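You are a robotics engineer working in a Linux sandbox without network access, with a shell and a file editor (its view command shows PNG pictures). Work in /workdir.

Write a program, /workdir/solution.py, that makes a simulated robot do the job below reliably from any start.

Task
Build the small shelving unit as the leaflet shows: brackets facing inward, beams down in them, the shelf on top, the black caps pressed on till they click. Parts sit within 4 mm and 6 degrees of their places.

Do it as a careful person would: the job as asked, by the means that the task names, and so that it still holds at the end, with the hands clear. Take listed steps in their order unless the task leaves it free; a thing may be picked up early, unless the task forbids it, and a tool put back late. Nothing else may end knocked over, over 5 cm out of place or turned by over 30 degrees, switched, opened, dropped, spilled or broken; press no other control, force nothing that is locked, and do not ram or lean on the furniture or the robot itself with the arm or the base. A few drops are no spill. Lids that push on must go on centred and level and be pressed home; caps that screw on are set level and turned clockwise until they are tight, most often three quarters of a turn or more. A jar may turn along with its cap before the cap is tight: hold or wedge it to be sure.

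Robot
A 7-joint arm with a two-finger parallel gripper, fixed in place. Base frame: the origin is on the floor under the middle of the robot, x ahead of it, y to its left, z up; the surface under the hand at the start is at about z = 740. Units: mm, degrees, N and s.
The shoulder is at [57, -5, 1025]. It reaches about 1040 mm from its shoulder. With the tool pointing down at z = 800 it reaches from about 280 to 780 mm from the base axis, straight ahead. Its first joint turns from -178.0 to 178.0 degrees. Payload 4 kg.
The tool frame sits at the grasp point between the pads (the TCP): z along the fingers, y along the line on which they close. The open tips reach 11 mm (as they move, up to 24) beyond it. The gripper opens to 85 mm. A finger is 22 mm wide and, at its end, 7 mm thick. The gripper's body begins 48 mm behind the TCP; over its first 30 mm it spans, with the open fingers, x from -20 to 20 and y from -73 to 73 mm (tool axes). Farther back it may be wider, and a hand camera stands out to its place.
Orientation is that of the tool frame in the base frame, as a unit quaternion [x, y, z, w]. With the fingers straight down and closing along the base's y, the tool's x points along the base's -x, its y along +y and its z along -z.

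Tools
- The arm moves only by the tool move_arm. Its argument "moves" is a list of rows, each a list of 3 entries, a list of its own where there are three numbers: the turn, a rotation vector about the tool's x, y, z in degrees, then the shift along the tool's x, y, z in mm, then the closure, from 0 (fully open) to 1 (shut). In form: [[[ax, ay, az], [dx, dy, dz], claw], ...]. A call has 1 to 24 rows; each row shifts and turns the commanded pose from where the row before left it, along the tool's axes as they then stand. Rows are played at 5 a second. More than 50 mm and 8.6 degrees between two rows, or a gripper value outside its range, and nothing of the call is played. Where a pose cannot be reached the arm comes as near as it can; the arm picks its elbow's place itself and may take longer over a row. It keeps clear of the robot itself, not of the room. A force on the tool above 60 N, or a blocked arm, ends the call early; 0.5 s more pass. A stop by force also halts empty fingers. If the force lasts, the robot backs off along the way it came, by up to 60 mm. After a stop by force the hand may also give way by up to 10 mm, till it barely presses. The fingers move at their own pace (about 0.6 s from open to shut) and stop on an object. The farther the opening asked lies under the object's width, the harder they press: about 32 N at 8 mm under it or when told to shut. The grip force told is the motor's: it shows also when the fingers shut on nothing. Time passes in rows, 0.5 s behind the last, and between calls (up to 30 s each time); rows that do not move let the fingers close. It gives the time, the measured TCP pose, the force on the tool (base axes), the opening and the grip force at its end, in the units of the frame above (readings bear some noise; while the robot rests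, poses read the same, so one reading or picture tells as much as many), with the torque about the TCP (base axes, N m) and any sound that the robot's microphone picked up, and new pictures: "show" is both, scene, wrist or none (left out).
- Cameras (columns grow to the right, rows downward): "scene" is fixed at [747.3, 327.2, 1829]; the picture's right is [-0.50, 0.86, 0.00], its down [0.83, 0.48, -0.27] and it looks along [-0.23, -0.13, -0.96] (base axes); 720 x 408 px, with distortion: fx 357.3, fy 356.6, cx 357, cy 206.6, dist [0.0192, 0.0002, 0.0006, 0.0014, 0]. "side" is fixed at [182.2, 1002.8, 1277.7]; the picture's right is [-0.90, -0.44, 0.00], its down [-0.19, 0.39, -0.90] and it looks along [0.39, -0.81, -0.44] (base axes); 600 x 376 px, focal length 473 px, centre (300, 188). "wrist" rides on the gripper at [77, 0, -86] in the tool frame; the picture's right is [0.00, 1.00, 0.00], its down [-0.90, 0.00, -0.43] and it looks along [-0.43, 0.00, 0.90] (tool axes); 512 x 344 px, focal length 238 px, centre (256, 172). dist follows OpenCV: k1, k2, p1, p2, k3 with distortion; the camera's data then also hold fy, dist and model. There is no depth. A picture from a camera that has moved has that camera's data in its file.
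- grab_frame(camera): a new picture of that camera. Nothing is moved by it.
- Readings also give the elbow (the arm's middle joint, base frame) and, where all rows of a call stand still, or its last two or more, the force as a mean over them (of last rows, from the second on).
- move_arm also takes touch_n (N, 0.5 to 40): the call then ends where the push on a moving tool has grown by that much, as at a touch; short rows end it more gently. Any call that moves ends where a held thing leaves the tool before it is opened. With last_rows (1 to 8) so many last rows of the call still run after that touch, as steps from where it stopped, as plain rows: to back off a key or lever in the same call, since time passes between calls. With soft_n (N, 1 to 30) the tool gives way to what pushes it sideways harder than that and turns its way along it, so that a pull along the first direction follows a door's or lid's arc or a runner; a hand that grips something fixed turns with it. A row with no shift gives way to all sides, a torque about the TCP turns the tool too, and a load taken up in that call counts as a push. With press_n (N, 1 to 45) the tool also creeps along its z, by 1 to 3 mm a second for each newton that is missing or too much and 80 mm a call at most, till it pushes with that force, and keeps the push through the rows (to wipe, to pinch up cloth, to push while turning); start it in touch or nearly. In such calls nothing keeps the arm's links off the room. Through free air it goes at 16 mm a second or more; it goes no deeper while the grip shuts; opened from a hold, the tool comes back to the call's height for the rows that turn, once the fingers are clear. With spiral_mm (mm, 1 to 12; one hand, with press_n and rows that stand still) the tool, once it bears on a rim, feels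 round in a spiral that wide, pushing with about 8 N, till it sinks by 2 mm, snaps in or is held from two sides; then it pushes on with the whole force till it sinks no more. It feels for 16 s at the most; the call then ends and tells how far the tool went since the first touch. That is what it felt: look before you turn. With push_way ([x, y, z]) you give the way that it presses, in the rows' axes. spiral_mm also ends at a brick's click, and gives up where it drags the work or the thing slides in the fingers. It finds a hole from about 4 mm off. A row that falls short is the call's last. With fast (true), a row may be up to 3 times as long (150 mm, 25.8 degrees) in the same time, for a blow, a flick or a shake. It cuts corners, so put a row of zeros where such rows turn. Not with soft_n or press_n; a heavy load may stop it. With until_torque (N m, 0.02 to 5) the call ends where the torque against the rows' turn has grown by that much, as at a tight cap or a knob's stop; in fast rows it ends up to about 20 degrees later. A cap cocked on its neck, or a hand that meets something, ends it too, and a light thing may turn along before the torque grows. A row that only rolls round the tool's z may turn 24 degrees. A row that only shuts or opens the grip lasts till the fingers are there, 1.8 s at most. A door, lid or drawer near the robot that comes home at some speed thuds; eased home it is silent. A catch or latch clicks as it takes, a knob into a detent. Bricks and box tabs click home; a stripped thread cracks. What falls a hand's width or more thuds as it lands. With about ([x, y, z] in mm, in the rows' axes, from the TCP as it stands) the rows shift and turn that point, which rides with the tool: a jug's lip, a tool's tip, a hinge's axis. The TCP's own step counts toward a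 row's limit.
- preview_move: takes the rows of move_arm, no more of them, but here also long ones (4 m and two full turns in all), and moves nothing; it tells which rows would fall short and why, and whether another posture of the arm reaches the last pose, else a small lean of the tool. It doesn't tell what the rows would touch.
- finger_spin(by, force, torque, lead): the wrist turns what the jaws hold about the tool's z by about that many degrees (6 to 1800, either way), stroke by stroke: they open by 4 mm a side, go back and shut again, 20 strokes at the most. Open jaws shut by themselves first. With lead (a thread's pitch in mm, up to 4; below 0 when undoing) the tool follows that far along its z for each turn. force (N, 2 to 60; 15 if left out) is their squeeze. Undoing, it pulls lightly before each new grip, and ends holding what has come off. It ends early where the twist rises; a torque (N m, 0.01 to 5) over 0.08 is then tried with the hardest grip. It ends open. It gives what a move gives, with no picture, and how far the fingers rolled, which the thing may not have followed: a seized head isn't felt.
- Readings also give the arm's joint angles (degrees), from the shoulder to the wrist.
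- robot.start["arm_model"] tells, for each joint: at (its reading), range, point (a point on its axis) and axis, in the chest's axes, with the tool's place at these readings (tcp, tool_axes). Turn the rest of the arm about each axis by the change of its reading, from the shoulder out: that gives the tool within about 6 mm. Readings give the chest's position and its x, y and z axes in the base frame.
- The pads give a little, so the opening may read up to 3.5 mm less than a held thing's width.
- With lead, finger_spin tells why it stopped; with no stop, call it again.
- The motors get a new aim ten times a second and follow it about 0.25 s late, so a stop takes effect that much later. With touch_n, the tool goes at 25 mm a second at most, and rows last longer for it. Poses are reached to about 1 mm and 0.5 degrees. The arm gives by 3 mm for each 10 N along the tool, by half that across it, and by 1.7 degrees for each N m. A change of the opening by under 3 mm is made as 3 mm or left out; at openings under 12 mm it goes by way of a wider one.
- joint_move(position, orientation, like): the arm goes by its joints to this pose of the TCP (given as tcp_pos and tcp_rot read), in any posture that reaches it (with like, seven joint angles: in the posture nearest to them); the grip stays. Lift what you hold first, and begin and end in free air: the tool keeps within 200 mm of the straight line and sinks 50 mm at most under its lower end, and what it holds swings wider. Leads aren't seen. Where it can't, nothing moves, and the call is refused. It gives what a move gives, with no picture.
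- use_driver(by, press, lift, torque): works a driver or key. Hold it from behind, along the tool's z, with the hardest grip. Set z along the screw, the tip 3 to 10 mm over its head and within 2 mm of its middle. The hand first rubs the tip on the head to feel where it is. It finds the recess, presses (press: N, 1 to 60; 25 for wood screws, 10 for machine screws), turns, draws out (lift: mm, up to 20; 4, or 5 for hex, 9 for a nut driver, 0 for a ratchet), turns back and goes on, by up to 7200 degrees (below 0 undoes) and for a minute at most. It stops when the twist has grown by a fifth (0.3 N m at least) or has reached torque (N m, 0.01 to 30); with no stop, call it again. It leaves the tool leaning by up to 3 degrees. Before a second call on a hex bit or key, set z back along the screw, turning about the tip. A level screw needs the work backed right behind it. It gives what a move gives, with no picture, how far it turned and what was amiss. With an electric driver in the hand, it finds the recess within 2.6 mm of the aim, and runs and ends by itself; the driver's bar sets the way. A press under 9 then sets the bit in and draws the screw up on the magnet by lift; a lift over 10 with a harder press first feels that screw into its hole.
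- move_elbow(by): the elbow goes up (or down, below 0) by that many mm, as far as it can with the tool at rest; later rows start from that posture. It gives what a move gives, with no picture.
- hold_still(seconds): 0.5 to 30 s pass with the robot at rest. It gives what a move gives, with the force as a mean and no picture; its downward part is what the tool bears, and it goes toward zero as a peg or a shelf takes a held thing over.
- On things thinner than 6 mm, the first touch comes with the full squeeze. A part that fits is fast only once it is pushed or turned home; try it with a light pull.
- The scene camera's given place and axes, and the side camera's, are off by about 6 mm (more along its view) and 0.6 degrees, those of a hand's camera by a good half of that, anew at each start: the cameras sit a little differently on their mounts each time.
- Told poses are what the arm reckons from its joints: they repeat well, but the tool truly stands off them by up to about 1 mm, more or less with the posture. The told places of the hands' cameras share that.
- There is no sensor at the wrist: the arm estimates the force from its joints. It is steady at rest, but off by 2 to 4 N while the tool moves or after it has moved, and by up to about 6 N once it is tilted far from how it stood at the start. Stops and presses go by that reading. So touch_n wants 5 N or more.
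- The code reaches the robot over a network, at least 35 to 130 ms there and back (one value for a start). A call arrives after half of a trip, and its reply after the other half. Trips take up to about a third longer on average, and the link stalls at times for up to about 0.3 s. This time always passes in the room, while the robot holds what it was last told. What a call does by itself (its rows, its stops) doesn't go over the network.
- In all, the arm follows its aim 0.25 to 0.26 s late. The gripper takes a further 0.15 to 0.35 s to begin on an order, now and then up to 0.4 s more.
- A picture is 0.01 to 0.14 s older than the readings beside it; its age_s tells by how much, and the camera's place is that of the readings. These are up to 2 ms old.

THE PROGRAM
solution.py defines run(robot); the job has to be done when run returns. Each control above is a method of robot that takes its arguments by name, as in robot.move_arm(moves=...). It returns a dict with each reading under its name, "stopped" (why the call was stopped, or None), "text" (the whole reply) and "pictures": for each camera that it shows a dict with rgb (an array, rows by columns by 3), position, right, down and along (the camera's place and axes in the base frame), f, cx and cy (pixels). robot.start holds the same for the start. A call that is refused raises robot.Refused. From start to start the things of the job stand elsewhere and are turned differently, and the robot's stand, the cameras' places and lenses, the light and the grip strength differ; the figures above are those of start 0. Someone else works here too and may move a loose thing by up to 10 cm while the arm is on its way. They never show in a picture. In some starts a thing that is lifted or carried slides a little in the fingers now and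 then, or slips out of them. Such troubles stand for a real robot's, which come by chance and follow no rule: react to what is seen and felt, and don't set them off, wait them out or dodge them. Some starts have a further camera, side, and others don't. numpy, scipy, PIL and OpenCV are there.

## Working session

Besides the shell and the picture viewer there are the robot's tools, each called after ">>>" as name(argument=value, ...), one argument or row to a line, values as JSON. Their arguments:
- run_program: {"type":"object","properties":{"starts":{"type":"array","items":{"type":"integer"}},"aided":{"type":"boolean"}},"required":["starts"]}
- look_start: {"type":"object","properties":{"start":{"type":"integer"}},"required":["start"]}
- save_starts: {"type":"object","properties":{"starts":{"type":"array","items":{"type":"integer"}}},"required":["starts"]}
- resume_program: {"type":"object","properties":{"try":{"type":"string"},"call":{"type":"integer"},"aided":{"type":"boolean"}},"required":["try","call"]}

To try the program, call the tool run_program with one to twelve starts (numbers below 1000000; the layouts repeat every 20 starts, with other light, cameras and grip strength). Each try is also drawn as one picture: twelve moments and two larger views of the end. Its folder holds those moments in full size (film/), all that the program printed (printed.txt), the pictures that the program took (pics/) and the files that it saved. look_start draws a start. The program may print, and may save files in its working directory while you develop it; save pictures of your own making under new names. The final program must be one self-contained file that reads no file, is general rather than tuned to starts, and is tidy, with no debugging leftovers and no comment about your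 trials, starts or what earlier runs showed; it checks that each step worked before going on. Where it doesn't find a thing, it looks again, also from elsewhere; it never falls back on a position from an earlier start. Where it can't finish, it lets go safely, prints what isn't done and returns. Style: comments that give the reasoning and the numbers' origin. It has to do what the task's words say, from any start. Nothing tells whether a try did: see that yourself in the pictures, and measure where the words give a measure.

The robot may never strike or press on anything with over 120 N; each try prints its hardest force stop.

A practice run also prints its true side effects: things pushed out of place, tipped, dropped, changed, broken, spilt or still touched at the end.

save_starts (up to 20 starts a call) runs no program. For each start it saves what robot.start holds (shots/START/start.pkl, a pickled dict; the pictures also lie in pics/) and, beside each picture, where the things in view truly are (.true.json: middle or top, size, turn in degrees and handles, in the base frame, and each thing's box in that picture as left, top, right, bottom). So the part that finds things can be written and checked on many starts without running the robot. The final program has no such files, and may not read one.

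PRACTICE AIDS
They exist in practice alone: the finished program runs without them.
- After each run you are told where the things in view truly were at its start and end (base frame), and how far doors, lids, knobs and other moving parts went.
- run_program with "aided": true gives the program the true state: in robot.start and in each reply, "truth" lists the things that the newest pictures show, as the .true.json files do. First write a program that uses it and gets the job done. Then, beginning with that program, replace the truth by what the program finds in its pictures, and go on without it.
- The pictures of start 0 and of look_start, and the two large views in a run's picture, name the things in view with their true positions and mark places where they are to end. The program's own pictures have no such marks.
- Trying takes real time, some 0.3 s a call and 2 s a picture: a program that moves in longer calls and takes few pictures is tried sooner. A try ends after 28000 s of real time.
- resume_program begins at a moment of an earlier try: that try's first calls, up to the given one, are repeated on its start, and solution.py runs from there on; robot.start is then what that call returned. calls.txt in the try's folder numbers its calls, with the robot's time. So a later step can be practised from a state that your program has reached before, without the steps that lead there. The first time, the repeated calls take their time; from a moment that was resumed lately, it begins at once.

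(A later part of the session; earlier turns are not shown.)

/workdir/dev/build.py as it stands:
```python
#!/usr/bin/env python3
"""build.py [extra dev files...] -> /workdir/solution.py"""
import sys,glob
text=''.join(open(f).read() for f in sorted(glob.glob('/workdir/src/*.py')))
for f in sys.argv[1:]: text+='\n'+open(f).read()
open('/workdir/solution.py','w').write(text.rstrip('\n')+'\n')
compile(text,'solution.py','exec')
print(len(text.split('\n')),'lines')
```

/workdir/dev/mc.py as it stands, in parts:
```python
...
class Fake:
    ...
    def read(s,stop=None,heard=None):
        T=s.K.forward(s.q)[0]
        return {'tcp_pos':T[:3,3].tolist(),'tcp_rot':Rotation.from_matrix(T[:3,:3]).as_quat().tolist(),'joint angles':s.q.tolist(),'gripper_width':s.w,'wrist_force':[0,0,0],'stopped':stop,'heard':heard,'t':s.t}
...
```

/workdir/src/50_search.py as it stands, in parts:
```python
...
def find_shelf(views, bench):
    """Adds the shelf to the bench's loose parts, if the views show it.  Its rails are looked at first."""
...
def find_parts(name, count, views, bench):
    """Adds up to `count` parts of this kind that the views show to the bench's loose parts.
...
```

```bash
cd /workdir; awk 'length>120{print FILENAME": "FNR": "$0}' src/*; wc -l src/*; cat dev/j5.py; cat /tmp/sh.sh; cat dev/t_shelf.py; cat dev/t_state.py
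```

```text
src/50_search.py: 181:             places, axes = places[best] + noise[:, :3], Rotation.from_rotvec(noise[:, 3:], True).as_matrix() @ axes[best]
   286 src/10_geometry.py
   221 src/20_arm.py
   296 src/30_sight.py
   223 src/40_pilot.py
   222 src/50_search.py
   319 src/60_plan.py
   255 src/70_lookout.py
   309 src/80_work.py
  2131 total
from lib import *
import lib
_bf=best_fit; tries=[]
def bf(p,s,v,o):
    r=_bf(p,s,v,o); tries.append(round(float(r[1]),2)); return r
lib.best_fit=bf
for d in sorted(glob.glob('/workdir/runs/0[12]*/data.pkl'))[int(sys.argv[1])::2]:
    name=d.split('/')[-2]
    if name[:3] not in sys.argv[2:]: continue
    R=Rec(name); S=[n for n,e in enumerate(R.E) if '_overview' in e['caller']]
    groups=[list(g) for g in np.split(S,np.flatnonzero(np.diff(S)>1)+1)]
    for g in groups:
        g=(list(range(5))+g) if g[0]<12 else g[:9]
        B=R.bench(g[-1]); V=[R.view(n) for n in g]; n0=len(B.loose); tries.clear(); out=[]
        T={(t['name'],tuple(np.round(np.array(t['centre'])/3))):t for n in g for t in R.E[n]['truth'] or []}.values()
        for nm in ('post','shelf','long beam','short beam','cap'):
            miss=sum(p[0]==nm for p in PLACES)-sum(t.name==nm for t in B.things())
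            if miss>0:
                k=len(B.loose); find_parts(nm,miss,V,B)
                if len(B.loose)-k<miss: out.append('MISS '+nm)
                for t in B.loose[k:]:
                    c=apply(t.pose,(t.shape.corners.min(0)+t.shape.corners.max(0))/2)
                    e=min([np.linalg.norm(c-x['centre']) for x in T if x['name'].endswith(nm)],default=999)
                    if e>5: out.append('%s err %.0f'%(nm,e))
        if out or len(tries)>len(B.loose)-n0: print(name,g[-1],out,tries,flush=True)
        R._v={}
print('done')
cd /workdir; sed -i "s/^ROW=.*/ROW=$1; RECOVER=${2:-False}/" dev/t_shelf.py; python3 dev/build.py dev/t_state.py dev/t_shelf.py dev/rec.py
ROW=3; RECOVER=False
_b=Builder.build
def _build(s):
    B=s.bench.base.pose; h=s.pilot.held; now=s.arm.aim@h.pose; arm=s.arm
    T=pose(apply(B,[50,270,195]),now[:3,:3])@inverse(h.pose); E=pose(apply(B,[0,0,195]),now[:3,:3])@inverse(h.pose)
    s.pilot.go(T); path=[T]+line(T,E,23 if ROW%1 else 46); k=ROW*(2 if ROW%1 else 1)
    rows=[[d[3:].tolist(),d[:3].tolist(),1. if n<k else .8] for n,d in enumerate(difference(a,b) for a,b in zip(path,path[1:]))]
    rows+=[[[0,0,0],[0,0,0],.8]]*3
    arm.reading=arm.robot.move_arm(moves=rows); arm.aim=arm.pose; arm.closure=.8; arm.rest(5)
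    s.pilot.held=None
    s.open_places=lambda:[p for p in PLACES if p not in s.bench.built and p[0]!='cap']
    if RECOVER: return _b(s)
    s.free_hand(); s.lookout._overview(s.lookout.NEAR); s.pilot.picture()
Builder.build=_build
PATIENCE=4
ST={'cam': [0.87, 2.33, -5.59, 0.12, 0.11, 0.12], 'wood': [0.13674, -0.24487, 5.04094], 'gains': [1.09363, 1.09363, 1.0], 'board': [[1.0, 0.00073, 0.00034, 613.1806], [-0.00073, 1.0, 4e-05, 108.81958], [-0.00034, -4e-05, 1.0, 749.49151], [0.0, 0.0, 0.0, 1.0]], 'held': ('shelf', [[-0.96547, 0.00057, 0.26053, -4.49979], [3e-05, 1.0, -0.00207, -0.61372], [-0.26053, -0.00199, -0.96546, 34.90059], [0.0, 0.0, 0.0, 1.0]]), 'loose': [('cap', [[0.03405, 0.90454, -0.42503, 462.7241], [-0.99942, 0.03055, -0.01505, 359.7677], [-0.00063, 0.4253, 0.90505, 753.08971], [0.0, 0.0, 0.0, 1.0]]), ('cap', [[0.9994, -0.03471, 1e-05, 545.37192], [0.03471, 0.9994, 0.0, 346.44724], [-1e-05, -0.0, 1.0, 757.50459], [0.0, 0.0, 0.0, 1.0]]), ('cap', [[-0.92085, -0.38993, 1e-05, 588.9409], [0.38993, -0.92085, -0.0, 542.78056], [1e-05, 0.0, 1.0, 748.48131], [0.0, 0.0, 0.0, 1.0]]), ('cap', [[0.99017, 0.13986, 1e-05, 509.08492], [-0.13986, 0.99017, -0.0, 536.0453], [-1e-05, 0.0, 1.0, 748.50831], [0.0, 0.0, 0.0, 1.0]])], 'built': {('post', 0): [[-1.0, -0.00038, 0.00035, 675.30974], [0.00038, -1.0, 5e-05, 218.81238], [0.00035, 5e-05, 1.0, 837.48158], [0.0, 0.0, 0.0, 1.0]], ('post', 1): [[-0.00043, 1.0, 0.00035, 551.65289], [-1.0, -0.00043, 6e-05, 219.11466], [6e-05, -0.00035, 1.0, 837.5326], [0.0, 0.0, 0.0, 1.0]], ('post', 2): [[0.00111, -1.0, 0.00032, 675.11433], [1.0, 0.00111, 2e-05, -1.56761], [-2e-05, 0.00032, 1.0, 837.50276], [0.0, 0.0, 0.0, 1.0]], ('post', 3): [[1.0, 0.00061, 0.00034, 551.39807], [-0.00061, 1.0, -5e-05, -1.7715], [-0.00034, 5e-05, 1.0, 837.54629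], [0.0, 0.0, 0.0, 1.0]], ('long beam', 0): [[0.00195, -1.0, 0.00034, 675.10665], [1.0, 0.00195, 4e-05, 108.58343], [-4e-05, 0.00034, 1.0, 872.47059], [0.0, 0.0, 0.0, 1.0]], ('long beam', 1): [[-0.00108, 1.0, 0.00034, 551.61947], [-1.0, -0.00108, 4e-05, 108.72181], [4e-05, -0.00034, 1.0, 872.51233], [0.0, 0.0, 0.0, 1.0]], ('short beam', 0): [[1.0, -0.00154, 0.00034, 613.34176], [0.00154, 1.0, 4e-05, 218.71846], [-0.00034, -4e-05, 1.0, 872.4869], [0.0, 0.0, 0.0, 1.0]], ('short beam', 1): [[1.0, -0.00124, 0.00034, 613.15924], [0.00124, 1.0, 4e-05, -1.64383], [-0.00034, -4e-05, 1.0, 872.49611], [0.0, 0.0, 0.0, 1.0]]}, 'model': {'at': [32.51, 33.22, -8.63, 69.09, 4.86, 78.02, 139.17], 'range': [[-175.0, 175.0], [-126.0, 126.0], [-175.0, 175.0], [2.0, 145.0], [-175.0, 175.0], [-117.0, 117.0], [-175.0, 175.0]], 'point': [[60.0, 0.0, -128.4], [62.9, -4.5, 0.0], [163.5, 52.0, 176.0], [256.6, 118.8, 352.5], [407.0, 256.8, 309.8], [485.4, 324.6, 287.9], [485.4, 324.7, 120.4]], 'axis': [[0.0, 0.0, 1.0], [-0.5374, 0.8433, 0.0], [-0.462, -0.2944, -0.8366], [-0.6372, 0.7663, 0.0822], [-0.7412, -0.6385, 0.2073], [-0.6528, 0.7575, -0.0006], [-0.0006, 0.0003, 1.0]], 'slides': [False, False, False, False, False, False, False], 'tcp': [485.5, 324.6, -21.6], 'tool_axes': [[-1.0, 0.0013, -0.0006], [0.0013, 1.0, -0.0003], [0.0006, -0.0003, -1.0]]}, 'chest': [0.2, -0.0, 1025.0]}

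def _restore(b,robot):
    r=robot.move_arm(moves=[[[0,0,0],[0,0,0],1. if ST['held'] else 0.]]*2,show='wrist') if not hasattr(robot,'__getattr__') or True else 0
    class R:
        start=dict(r,arm_model=ST['model'],**{'chest position':ST['chest']})
        def __getattr__(s,n): return getattr(robot,n)
    rb=R(); b.bench=Bench(np.array(ST['board'])); b.pilot=Pilot(rb,b.bench); b.arm=b.pilot.arm
    b.lookout=Lookout(rb,b.pilot); b.planner=Planner(b.bench,b.pilot.kinematics); b.setbacks=collections.Counter(); b.origin=None
    c=b.pilot.camera; c.error=twist(np.array(ST['cam'])); c.wood,c.gains=np.float32(ST['wood']),np.float32(ST['gains'])
    b.bench.loose=[PARTS[a].at(np.array(T)) for a,T in ST['loose']]
    b.bench.built={k:PARTS[k[0]].at(np.array(T)) for k,T in ST['built'].items()}
    if ST['held']: b.pilot.held=PARTS[ST['held'][0]].at(np.array(ST['held'][1])); b.pilot.grasp=b.pilot.held.pose; b.arm.closure=1.
Builder.__init__=_restore
Lookout.get_bearings=lambda s:None
```

```bash
cd /workdir; cat src/50_search.py
```

```text
# ---------------------------------------------------------------- finding the parts

CELL = 4.
POST_STANDS = [(x, y, POST_LENGTH / 2) for x, y in HOLDERS] \
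    + [(x * SOCKET_X, y * SOCKET_Y, PLATE_THICKNESS + POST_LENGTH / 2) for x, y in CORNERS]


def tinted_cells(part, views, bench):
    """Places over the table that have the part's tint in most views which show them, and are no known thing."""
    grid = bench.table.pose @ pose([-210, -630, -5], CELL * np.eye(3))
    columns, rows = np.meshgrid(np.arange(128, dtype=np.float32), np.arange(298, dtype=np.float32))
    votes, counts = np.zeros((2, 51, *rows.shape), np.float32)
    solids = Solids(bench.obstacles().things + [Thing('label', LABEL, bench.board.pose)])
    # Small things and the leaflet show all sorts of colours, so only large, plain faces count as background.
    plain = np.array([half[:2].min() > 50 and thing not in bench.keep_out
                      for thing, half in zip(solids.owners, solids.halves)] + [False])
    wooden = np.array([thing is bench.board for thing in solids.owners] + [False])
    for view in views:
        camera, evidence = view.camera, view.tints[part.tint]
        if part.name == 'cap':  # a dark patch of over 45 px is a shadow
            evidence = cv2.morphologyEx(evidence, cv2.MORPH_TOPHAT, np.ones((45, 45)))
        depth, owner = view.render(solids)
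        if part.name == 'post':  # only on the wood does its grey stand out
            evidence = np.where(wooden[owner], evidence, view.tints['grey bar'])
        background = cv2.erode((plain[owner] & view.sight).astype(np.uint8), np.ones((3, 3)))
        maps = cv2.merge([evidence, background * np.minimum(depth, 1e4)])
        lens = np.c_[np.diag([camera.focal, camera.focal, 1])[:, :2], np.r_[camera.centre, 1]]
        projection = (lens @ (inverse(view.eye) @ grid)[:3]).astype(np.float32)
        for layer in range(len(votes)):
            plane = np.c_[projection[:, :2], projection[:, 3] + layer * projection[:, 2]]
            seen = cv2.warpPerspective(maps, plane, rows.shape[::-1], flags=cv2.WARP_INVERSE_MAP | cv2.INTER_NEAREST)
            distance = plane[2, 0] * columns + plane[2, 1] * rows + plane[2, 2]
            shown = (distance > 0) & (distance < seen[..., 1])
            votes[layer] += seen[..., 0] * shown
            counts[layer] += shown
    # The .8 keeps out what only one view shows, which tells nothing about depth.
    cells = apply(grid, np.argwhere(votes / (counts + .8) > .56)[:, ::-1])
    if part.name == 'cap' and len(cells):  # it stays close to what it lies on
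        cells = cells[solids.clearance(cells[:, None], 0.) < 22]
    return cells


def densest_bar(cells, length, radius):
    """Middle and direction of the bar of this size that holds the most cells, and which cells those are."""
    def inside(middle, direction):
        along = (cells - middle) @ direction
        return (abs(along) < length / 2 + CELL) & (((cells - middle) ** 2).sum(1) - along ** 2 < radius ** 2)

    ends = cells[np.random.default_rng(0).integers(len(cells), size=(3000, 2))]
    ends = ends[np.linalg.norm(ends[:, 0] - ends[:, 1], axis=1) < length][:150]
    members = max((inside(pair.mean(0), unit(pair[0] - pair[1])) for pair in ends), key=np.sum)
    for _ in range(4):
        middle = cells[members].mean(0)
        direction = np.linalg.svd(cells[members] - middle, full_matrices=False)[2][0]
        members = inside(middle, direction)
    return middle, direction, members


def densest_lump(cells):
    """The same for a cap.  Patches of shade hold more cells than it does, but have still more around them."""
    near, around = (KDTree(cells).query_ball_point(cells, radius, return_length=True) for radius in (17, 40))
    members = np.linalg.norm(cells - cells[np.argmax(near ** 2 / around)], axis=1) < 20
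    return cells[members].mean(0), X, members


def frame_along(direction):
    """Axes with x along the direction and y level."""
    side = unit(np.cross(Z, direction) + 1e-6 * Y)
    return np.c_[direction, side, np.cross(direction, side)]


def guesses(name, middle, direction):
    """Poses from which to start fitting a part that lies about there, its longest side about that way."""
    along = pose(middle, frame_along(direction))
    if name == 'cap':  # flat, tipped or on its side
        return [turned(yaw * Z, middle) @ turned(tip * X) @ turned(twirl * Z)
                for tip, yaws, twirls in ((0, (0, 30, 60), (0,)), (32, range(0, 360, 45), (0, 30, 60)),
                                          (90, range(0, 180, 30), (0,)))
                for yaw in yaws for twirl in twirls]
    if name == 'shelf':
        return [turned((heading(direction) + yaw) * Z, middle) for yaw in range(0, 180, 10)]
    if name == 'post':
        return [along @ turned(end * Y) @ turned(roll * Z) for end in (-90, 90) for roll in range(0, 360, 30)]
    return [along @ turned(roll * X, (0, side, 0)) for roll in (0, 90, -25, 25) for side in (-7, 0, 7)]


def headroom(part, at, others):
    """How far the part can sink from this pose; below 0 if it has sunk into something, by up to 10 mm.
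    It is taken 3 mm smaller all round, so that it does not catch on an edge that it merely lies next to."""
    points = apply(at, part.shape.skin) + part.shape.inward @ at[:3, :3].T * [1, 1, 0]
    return others.travel(points + 10 * Z, -Z) - 10


def landed(part, start, others):
    """The pose raised or lowered till the part touches what is under it, if that is near."""
    sink = headroom(part, start, others)
    return shifted(start, -sink * Z) if sink < 30 else start


def levelled(at):
    """The pose turned the shortest way till one of its axes is upright, and the angle of that turn."""
    axis = np.argmax(abs(at[2, :3]))
    face = np.sign(at[2, axis]) * at[:3, axis]
    return pose(at[:3, 3], spin(unit(np.cross(face, Z)) * lean(face)) @ at[:3, :3]), lean(face)


def tint_share(part, views, others):
    """How much of what the views show of the part has its tint."""
    points = apply(part.pose, part.shape.boxes[0].mean(0) + .6 * (part.shape.points - part.shape.boxes[0].mean(0)))
    values = [np.zeros(1)]
    for view in views:
        pixels = view.pixels(points)
        shown = view.camera.free(view.sight, pixels) & ~others.hide(view.eye[:3, 3], points)
        values.append(sample(view.tints[part.tint], pixels[None])[0][shown])
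    return np.concatenate(values).mean()


def best_fit(part, starts, views, others):
    """The best of the fits from these poses, and its score: its support, if it rests on something in its tint."""
    def scored(start, prior, reaches):
        fitted, share = fit(part.at(start), views, others, prior, reaches, resting=True)
        depths = others.contacts(apply(fitted.pose, part.shape.skin), 5.)[2]
        rests = share > .25 and len(depths) > 0 and depths.max() < 2 + part.shape.give
        return fitted, share * float(ramp(tint_share(fitted, views, others), .15, .45)) if rests else 0

    def attempt(start, reaches):
        free, score = scored(start, LOOSE, reaches)
        flat, tilt = levelled(free.pose)
        if tilt > 15 or score < .3:
            return free, score * .87
        # Lying flat is far likelier than nearly so, which is worth an eighth of the score.
        stays_flat = trust([20, 20, .1, .03, .03, 30], pose(axes=flat[:3, :3].T))
        return best([scored(landed(part, flat, others), stays_flat, FINE), (free, score * .87)])

    def best(entries):
        return max(entries, key=lambda entry: entry[1])

    found = best([attempt(landed(part, start, others), reaches) for start in starts for reaches in (FINE, WIDE)])
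    # A part fits nearly as well when slid along its long edges, so that is tried till it no longer helps.
    slides = [axis * share * size for axis, size in zip((X, Y, Z), np.diff(part.shape.boxes[0], axis=0)[0])
              if size > 100 for share in (-.14, -.06, .06, .14)]
    for _ in range(3):
        earlier, found = found, best([found] + [attempt(found[0].pose @ pose(slide), WIDE) for slide in slides])
        if found[1] < earlier[1] + .02:
            break
    return found


def nearest_views(point, views, solids):
    """The four nearest of the views that show a point."""
    showing = [view for view in views if view.camera.free(view.sight, view.pixels(point))
               and not solids.hide(view.eye[:3, 3], point[None])[0]] or views
    return sorted(showing, key=lambda view: np.linalg.norm(view.eye[:3, 3] - point))[:4]


def plate_poses(views, bench):
    """Yields poses in which the shelf's plate covers much of its tint in the views, and little else.
    A fallen shelf may lean any way, so they are sought by chance: the best of many are varied, by less and less."""
    solids, evidence = bench.obstacles(), []
    slim = np.array([False] + [half[:2].min() < 50 for half in solids.halves])  # these may be in front of it
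    for view in views:
        tint, owner = view.tints['steel'], view.render(solids)[1] + 1
        # The tint tells little before a background that mostly has it too, as the table does in glaring light.
        usual = np.bincount(owner.flat, tint.flat)[owner] / np.bincount(owner.flat)[owner]
        evidence.append(np.float32(np.maximum(tint * (2 - usual) - 1, slim[owner] - 1) * view.sight))
    grid = np.array([(x, y, 0) for x in np.linspace(-64, 64, 9) for y in np.linspace(-92, 92, 11)])

    def covered(view, values, places, axes):
        """The sum of a view's values over the plate at each pose, by the area that it takes up in the picture."""
        local = apply(inverse(view.eye), places[:, None] + grid @ np.swapaxes(axes, 1, 2))
        heights = abs(((view.eye[:3, 3] - places) * axes[..., 2]).sum(1))
        return heights * (sample(values, view.camera.project(local)) / np.maximum(local[..., 2], 150) ** 3).sum(1)

    for chance in map(np.random.default_rng, range(4)):
        places = apply(bench.board.pose, chance.uniform([-200, -500, 0], [300, 500, 180], (6000, 3)))
        axes = Rotation.from_quat(chance.normal(size=(6000, 4)) * [.5, .5, 1, 1]).as_matrix()
        for spread in np.geomspace(30, 1, 24):  # mm and degrees
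            scores = sum(covered(view, values, places, axes) for view, values in zip(views, evidence))
            best = np.tile(np.argsort(-scores)[:40], 20)
            noise = chance.normal(size=(800, 6)) * np.repeat(np.linspace(0, spread, 20), 40)[:, None]
            places, axes = places[best] + noise[:, :3], Rotation.from_rotvec(noise[:, 3:], True).as_matrix() @ axes[best]
        yield pose(places[0], axes[0])


def find_shelf(views, bench):
    """Adds the shelf to the bench's loose parts, if the views show it.  Its rails are looked at first."""
    solids, fits = bench.solids(), []
    for at in itertools.chain([bench.board.pose @ pose(RAILS)], plate_poses(views, bench)):
        starts = [at @ turned(flip * Y) @ turned(yaw * Z) for flip in (0, 180) for yaw in (0, 90)]
        fits.append(best_fit(PARTS['shelf'], starts, nearest_views(at[:3, 3], views, solids), solids))
        if fits[-1][1] > .6:
            break
    found, score = max(fits, key=lambda entry: entry[1])
    if score > .4:
        bench.loose.append(found)


def find_parts(name, count, views, bench):
    """Adds up to `count` parts of this kind that the views show to the bench's loose parts.
    Parts mostly score over .55 and look-alikes under .5, so the search goes on while there is doubt."""
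    part, scores, solids = PARTS[name], {}, bench.solids()
    cells = tinted_cells(part, views, bench)
    _, width, length = np.sort(np.diff(part.shape.boxes[0], axis=0)[0])
    for _ in range(count + 7):
        if len(cells) < 20 or sum(score > .55 for score in scores.values()) == count:
            break
        middle, direction, members = densest_lump(cells) if name == 'cap' \
            else densest_bar(cells, length, max(width / 2 + CELL, 13))
        starts = guesses(name, middle, direction)
        if name == 'post':  # it may have slipped into a holder or a socket, where no fit would get from the rim
            starts += [bench.board.pose @ turned(yaw * Z, stand) for stand in POST_STANDS for yaw in range(0, 360, 90)
                       if np.linalg.norm(apply(bench.board.pose, stand) - middle) < 35]
        found, score = best_fit(part, starts, nearest_views(middle, views, solids), solids)
        if score > .4:
            bench.loose.append(found)
            scores[found], solids = score, bench.solids()
            members |= Solids([found]).clearance(cells[:, None], 0.) < 10
        cells = cells[~members]
    for surplus in sorted(scores, key=scores.get, reverse=True)[count:]:
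        bench.forget(surplus)
```

```bash
cd /workdir; python3 - <<'E'
p='src/50_search.py'; s=open(p).read()
a="""            places, axes = places[best] + noise[:, :3], Rotation.from_rotvec(noise[:, 3:], True).as_matrix() @ axes[best]
"""
b="""            places = places[best] + noise[:, :3]
            axes = Rotation.from_rotvec(noise[:, 3:], degrees=True).as_matrix() @ axes[best]
"""
assert a in s; open(p,'w').write(s.replace(a,b))
p='dev/j5.py'; s=open(p).read()
a="k=len(B.loose); find_parts(nm,miss,V,B)"
b="k=len(B.loose); find_shelf(V,B) if nm=='shelf' else find_parts(nm,miss,V,B)"
assert a in s; open(p,'w').write(s.replace(a,b))
E
cat src/70_lookout.py; cat dev/lib.py | head -40
```

```text
# ---------------------------------------------------------------- keeping track of things

HIGH = TABLE_HEIGHT + 245  # the hand passes 55 mm over the tallest thing there can be, a capped post
LOW = TABLE_HEIGHT + 65  # ... and over whatever lies flat


def outline(thing):
    """The corners of a thing's main box, in the room."""
    return apply(thing.pose, thing.shape.corners[:8])


def worst_gap(shape, first, second):
    """How far a shape's corners lie apart between two poses, at the most."""
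    return np.linalg.norm(apply(first, shape.corners[:8]) - apply(second, shape.corners[:8]), axis=1).max()


def hollowness(cap, side, view, others):
    """How deep a dark band a view shows across the cap's face toward `side` z; None if it shows too little of it.
    The open face's inner walls make one of over .35 (in the logarithm); a closed face has none over .16."""
    middle = apply(cap.pose, side * CAP_HEIGHT / 2 * Z)
    slant = unit(view.eye[:3, 3] - middle) @ cap.pose[:3, 2] * side
    steps = np.linspace(-10.5, 10.5, 43)
    grid = np.stack(np.broadcast_arrays(steps[:, None], steps, side * CAP_HEIGHT / 2), -1)
    points = apply(cap.pose, grid.reshape(-1, 3))
    pixels = view.pixels(points)
    shown = view.camera.free(view.sight, pixels) & ~others.hide(view.eye[:3, 3], points)
    if slant < .5 or shown.mean() < .9:
        return None
    patch = np.log(sample(view.rgb.mean(2, dtype=np.float32), pixels.reshape(43, 43, 2)) + 10)
    profiles = ndimage.gaussian_filter1d([patch[:, 9:-9].mean(1), patch[9:-9].mean(0)], .8)
    brims = np.minimum(np.maximum.accumulate(profiles, 1), np.maximum.accumulate(profiles[:, ::-1], 1)[:, ::-1])
    return (brims - profiles).max(1).mean()


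class Lookout:
    """Keeps the bench's record of things true, by looking."""

    # The board's thirds, and what lies around them: (x, y) of their middles.
    NEAR = [(0, -300), (0, 0), (0, 300)]
    FAR = [(220, -330), (220, -50), (-120, -460), (-120, 0), (-120, 420)]

    def __init__(self, robot, pilot):
        self.robot, self.pilot, self.bench = robot, pilot, pilot.bench
        self.viewpoints = collections.defaultdict(list)  # from where each zone has been looked at

    def get_bearings(self):
        """Finds the base from the board's rough place, calibrates the camera on the kit, and finds the parts."""
        pilot, bench = self.pilot, self.bench
        for yaw in (0, 60, -60, 120, -120):
            view = pilot.look(outline(bench.base), 330, without=[bench.base], floor=HIGH, yaws=[yaw])
            # The scene camera tells the place to some 20 mm; a fit finds home from about 10.
            base, share = max((fit(bench.base.at(shifted(bench.base.pose, (x, y, 0))), [view], None,
                                   trust([20, 20, 3, .3, .3, 5]), (9, 6, 4, 3))
                               for x, y in itertools.product(range(-30, 31, 15), repeat=2)), key=lambda entry: entry[1])
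            if share > .58:
                break
            bench.lay_out(find_board([self.robot.grab_frame(camera=name)['pictures'][name]
                                      for name in ('scene', 'wrist')])[0])
        else:
            raise Trouble('the base was not found')
        bench.lay_out(base.pose)
        views = [view]
        for yaws in ((-90, -120), (90, 120), (-30, -60), (30, 60)):
            views.append(pilot.look(outline(bench.base), 330, views, [bench.base], HIGH, yaws))
        bench.lay_out(calibrate(bench.base, views, bench.solids(bench.base))[0].pose)
        balance_colours(bench.base, views)
        # From far, a shift of the camera looks much like a turn.  Near views tell the two apart,
        # and the board's ends tell its heading to a tenth of a degree.
        middle, near = apply(bench.base.pose, 85 * Z), []
        for yaw in (120, 40, -40, -120):
            pilot.go(pose(middle, tool_axes(heading(middle) + yaw)))
            near.append(pilot.picture())
        views += self._overview(self.NEAR[::2])
        bench.lay_out(calibrate(Thing('kit', KIT, bench.base.pose), views + near, Solids(bench.loose))[0].pose)
        self._search(views)

    def missing(self, name):
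        """How many parts of this kind are not accounted for."""
        known = [thing for thing in self.bench.things() if thing.name == name]
        return sum(place[0] == name for place in PLACES) - len(known)

    def _overview(self, zones):
        """Three views of each zone, each time from new viewpoints."""
        views = []
        for zone in zones:
            points = apply(self.bench.board.pose, [(zone[0] + x, zone[1] + y, 20)
                                                   for x in (-180, -60, 60, 180) for y in (-150, 0, 150)])
            for _ in range(3):
                views.append(self.pilot.look(points, 380, self.viewpoints[zone][-4:], floor=HIGH))
                self.viewpoints[zone].append(types.SimpleNamespace(eye=views[-1].eye))
        return views

    def _search(self, views):
        if self.missing('shelf'):  # large parts come first, as they hide the others
            find_shelf(views, self.bench)
        for name in ('post', 'long beam', 'short beam', 'cap'):
            if self.missing(name):
                find_parts(name, self.missing(name), views, self.bench)

    def survey(self, zones):
        """Looks for the parts whose whereabouts are not known."""
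        self._search(self._overview(zones))

    def inspect(self, part):
        """Takes a close look at a part from two sides and updates its pose.  Returns the views."""
        for _ in range(3):
            views, before = [], part.pose
            for _ in range(2):
                distance = {'cap': 150, 'short beam': 170}.get(part.name, 200)
                views.append(self.pilot.look(outline(part), distance, views, [part], LOW))
            longest = before[:3, np.argmax(np.diff(part.shape.boxes[0], axis=0))]
            found, score = best_fit(part, [before] + guesses(part.name, before[:3, 3], longest), views,
                                    self.bench.solids(part))
            if score < .3:
                self.bench.forget(part)
                find_parts(part.name, 1, views, self.bench)  # it may still be in these views
                raise Trouble(f'the {part.name} is not where it was')
            part.pose = found.pose
            if apart(before, part.pose)[0] < 12:  # else it may be partly out of these views
                break
        if part.name == 'cap':
            part.pose = part.pose @ turned(180 * X * (part.pose[:3, 2] @ before[:3, 2] < 0))  # till seen otherwise
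            self._tell_sides(part, views)
        return views

    def _tell_sides(self, cap, views):
        """A cap's outline is the same either way up, so its faces have to tell where it is open."""
        others, vote = self.bench.solids(cap), 0
        for side in (1, -1, 1, 0):
            seen = [(face, hollowness(cap, face, view, others)) for view in views for face in (1, -1)]
            vote = sum(face * np.clip(value - .26, -.2, .2) for face, value in seen if value is not None)
            if abs(vote) > .15 or not side:
                break
            outward = cap.pose[:3, 2] * (np.sign(cap.pose[2, 2]) if abs(cap.pose[2, 2]) > .4 else side)
            views.append(self.pilot.look(outline(cap), 150, views, [cap], LOW, facing=unit(outward + .3 * Z)))
        if vote > 0:
            cap.pose = cap.pose @ turned(180 * X)

    def confirm(self, part, views):
        """Refines a part's pose with a last, near view; trouble if that does not show it there any more."""
        others = self.bench.solids(part)
        found = fit(part, views, others, trust([3, 3, 3, 4, 4, 4]), FINE, resting=True)[0]
        borne_out, shown = Edges(views[-1], found, 2, others).support().sum(1)
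        if shown > 15 and borne_out < .2 * shown:
            self.bench.forget(part)
            raise Trouble(f'the {part.name} has moved')
        flat, tilt = levelled(found.pose)
        part.pose = landed(part, flat, others) if tilt < 3 and levelled(part.pose)[1] < .5 else found.pose

    def see_held(self, view, just_taken=False):
        """Updates how the part sits in the hand.  One view tells little about depth, so the part is taken to sit
        as before, or to have slid straight down; other ways are tried only if these fit badly."""
        pilot, held, bench = self.pilot, self.pilot.held, self.bench
        others = bench.solids(bench.table, bench.board)  # a faint edge must not seem better for being under ground
        down = unit(view.tool[2, :3] * [-1, 0, -1])
        plumb = pose(axes=np.c_[np.cross(Y, down), Y, down])  # the tool's frame, turned between the pads to z down
        before = inverse(plumb) @ pilot.grasp
        room = max(headroom(held, view.tool @ pilot.grasp, bench.solids()), 0)

        def tried(shift, turn, leeway):
            """(Score, pose, motion between the pads) of a fit from that motion, with that leeway in it."""
            start = view.tool @ plumb @ turned(turn * Y, shift) @ before
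            prior = trust([*leeway[:3], .15, leeway[3], .2], inverse(before))
            found, share = fit(Thing(held.name, held.shape, start), [view], others, prior, FINE)  # no tint in the shade
            now = inverse(view.tool) @ found.pose
            motion = difference(np.eye(4), inverse(plumb) @ now @ inverse(before)) * [1, 1, 1, 0, 1, 0]
            sunk = (view.tool @ (pilot.grasp - now))[2, 3] > room + 2.5
            return 0 if sunk else share - min(.008 * np.linalg.norm(motion), .1), now, motion

        def best(entries):
            return max(entries, key=lambda entry: entry[0])

        if just_taken:  # it still lies where it did, which this view may show up to 3 mm from where it was thought
            found = best([tried((along, side, 0), 0, (.8, .4, .6, .5))
                          for along in (0, -1.5, 1.5, -3, 3) for side in (0, -.6, .6, -1.2, 1.2)])
            if found[0] < .55:
                other = best([tried(along * X, 0, (2, .4, .6, .5)) for along in range(-44, 45, 4)])
                found = other if other[0] > found[0] + .1 else found
            steady = None
        else:
            steady = best([tried(side * Y, 0, (.25, .3, .25, .15)) for side in (0, -.5, .5)])
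            slid = [tried(sink * Z, 0, (.25, .3, 4, .15)) for sink in range(0, 37, 3)]
            # Only its width tells how deep a long beam sits, and its chamfers can make it look narrower.
            doubt = .22 if held.name == 'long beam' else 0
            found = best([steady] + [entry for entry in slid if entry[2][2] > 1.5 and entry[0] > steady[0] + doubt])
            if found[0] < .45:
                along = before[:3, np.argmax(np.diff(held.shape.boxes[0], axis=0))] * [1, 0, 1]
                shifts = [(across, 0, sink) for across in (-6, 0, 6) for sink in range(-4, 41, 6)]
                starts = [*itertools.product(shifts, (-24, -12, -5, 0, 5, 12, 24)),
                          *((along * slide, 0) for slide in range(-45, 46, 5))]
                other = best([tried(shift, turn, (2, .3, 3, 5)) for shift, turn in starts])
                found = other if other[0] > found[0] + .15 else found
            if found[0] < .15:
                raise Trouble(f'the {held.name} does not show in the hand')
        held.pose = found[1]
        pilot.grasp = plumb @ twist(found[2] * (np.eye(6)[1] if found is steady else 1)) @ before

    def seat(self, place, view):
        """A place's true pose, from what the view shows of the base or of the posts that are to carry the part."""
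        bench, held = self.bench, self.pilot.held

        def refit(thing, prior):
            others = Solids(bench.things(thing) + ([held.at(view.tool @ held.pose)] if held else []))
            return fit(thing, [view], others, prior, FINE)[0].pose

        if place[0] == 'post':
            foot = PLACES[place][:3, 3] * [1, 1, 0]
            socket = refit(Thing('socket', SOCKET, bench.base.pose @ pose(foot)), trust([1, 1, .4, .1, .1, .3]))
            return socket @ pose(-foot) @ PLACES[place]
        nominal = bench.base.pose @ PLACES[place]
        reach = PARTS[place[0]].shape.boxes[0, 1, :2] + POST_WIDTH
        planned, seen = [], []
        for n in range(4):
            point = apply(inverse(nominal) @ bench.base.pose @ PLACES['post', n], 0 * Z)
            if (abs(point[:2]) < reach).all():  # a post has play in its socket, and sways about its foot
                post = refit(bench.built['post', n], trust([1, 1, .5, .6, .6, 2], pose(-POST_LENGTH / 2 * Z)))
                planned.append(point[0] + 1j * point[1])
                seen.append(apply(inverse(nominal) @ post, -point[2] * Z)[:2] @ [1, 1j])
        planned, seen = np.array(planned), np.array(seen)
        turn = np.angle(((seen - seen.mean()) * planned.conj()).sum(), deg=True) if len(seen) > 1 else 0
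        return nominal @ turned(turn * Z, (seen.mean().real, seen.mean().imag, 0))

    def in_place(self, place, at):
        """Whether a part at this pose sits in its place, to three quarters of the 4 mm and 6 degrees allowed."""
        nominal = self.bench.base.pose @ PLACES[place]
        gaps = [apart(nominal @ symmetry, at) for symmetry in SYMMETRIES[place[0]]]
        # A cap is too small for its tilt to be seen that well; its click has told that it sits square.
        return any(distance < 3 and (angle < 4.5 or place[0] == 'cap') for distance, angle in gaps)

    def check(self, place, views):
        """Whether a part sits in its place; if not, it no longer counts as built.
        Seated parts have over half of their edges borne out; with less, the part is inspected."""
        part = self.bench.built[place]
        found, share = fit(part, views, self.bench.solids(part), trust([2, 2, 2, 2, 2, 2]), (6, 4, 2.5, 2))
        if share < .55 or not self.in_place(place, found.pose):
            with contextlib.suppress(Trouble):
                self.inspect(part)
            if place in self.bench.built and not self.in_place(place, part.pose):
                self.bench.unbuild(place)
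        return place in self.bench.built

    def audit(self, kinds):
        """Checks the built parts of these kinds, in views from around the unit."""
        places, views = [place for place in self.bench.built if place[0] in kinds], []
        points = apply(self.bench.base.pose, [(x * (SOCKET_X + 12), y * (SOCKET_Y + 12), z)
                                              for x, y in CORNERS for z in (115, 175)])
        for side in (X, Y, -X, -Y) if places else ():
            with contextlib.suppress(NoWay):
                views.append(self.pilot.look(points, 260, views, self.bench.built.values(), HIGH,
                                             facing=unit(side + .6 * Z)))
        for place in places:
            if not self.check(place, views):
                print(f'A {place[0]} is not in its place.')


import glob,pickle,json,time,sys,os
_src=''.join(open(f).read() for f in sorted(glob.glob('/workdir/src/*.py')))
open('/tmp/_all.py','w').write(_src)
exec(compile(_src,'/tmp/_all.py','exec'))
sys.path.insert(0,'/workdir/dev')
from mont import mont
np.set_printoptions(precision=2,suppress=True,linewidth=160)
P=lambda r: pose(r['tcp_pos'],Rotation.from_quat(r['tcp_rot']).as_matrix())
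def load(f):
    D=pickle.load(open(f,'rb')); s=D['start']
    cam=Camera(s['pictures']['wrist'],P(s))
    V=[View(cam,e['picture'],e['last']['gripper_width']) for e in D['log']]
    for v,e in zip(V,D['log']): v.tag=e.get('tag'); v.truth=e.get('truth')
    st=int(f.split('start')[-1].split('/')[0])
    truth=json.load(open(f'/workdir/shots/{st%20}/pics/000_scene.true.json'))['things']
    c=[x for x in truth if x['name']=='shelving post'][0]['centre']
    B=np.array([413+50*round((c[0]-101-413)/50),10+50*round((c[1]+195-10)/50),749.])
    return st,s,cam,V,truth,B
def draw(v,things,others=None,scale=1,colour=(0,255,0),gain=1.0):
    im=np.clip(v.rgb[...,::-1]*gain,0,255).astype('u1'); im=cv2.resize(im,None,fx=scale,fy=scale,interpolation=cv2.INTER_CUBIC)
    for t in things:
        e=Edges(v,t,2,others); px=(v.camera.project(e.local)+.5)*scale-.5
        for p,st,o in zip(px,e.strength,e.offset):
            x,y=np.round(p).astype(int)
            if 0<=x<im.shape[1] and 0<=y<im.shape[0]: im[y,x]=colour if st>.3 and abs(o)<1.5 else (255,0,255)
    return im
DATA=sorted(glob.glob('/workdir/runs/009_*/data.pkl'))
def prepared(f):
    st,s,cam,V,truth,B=load(f)
    base=Thing('base',BASE,pose(B),'steel')
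    b,_=max([fit(base.at(shifted(base.pose,[x,y,0])),V[:1],None,trust([20,20,3,.3,.3,5]),(9,6,4,3)) for x in (-8,0,8) for y in (-8,0,8)],key=lambda e:e[1])
    b,_=calibrate(b,V[:5],None)
    for v in V: v.sight=cam.open_sight(v.width)
    bench=Bench(b.pose); bench.base=b; bench.loose=[]
    balance_colours(b,V[:5])
    return st,s,cam,V,truth,bench
SH={'shelving post':POST,'long beam':LONG_BEAM,'short beam':SHORT_BEAM,'steel shelf':SHELF,'post cap':CAP}
def rough(truth):
    out=[]
    for t in truth:
```

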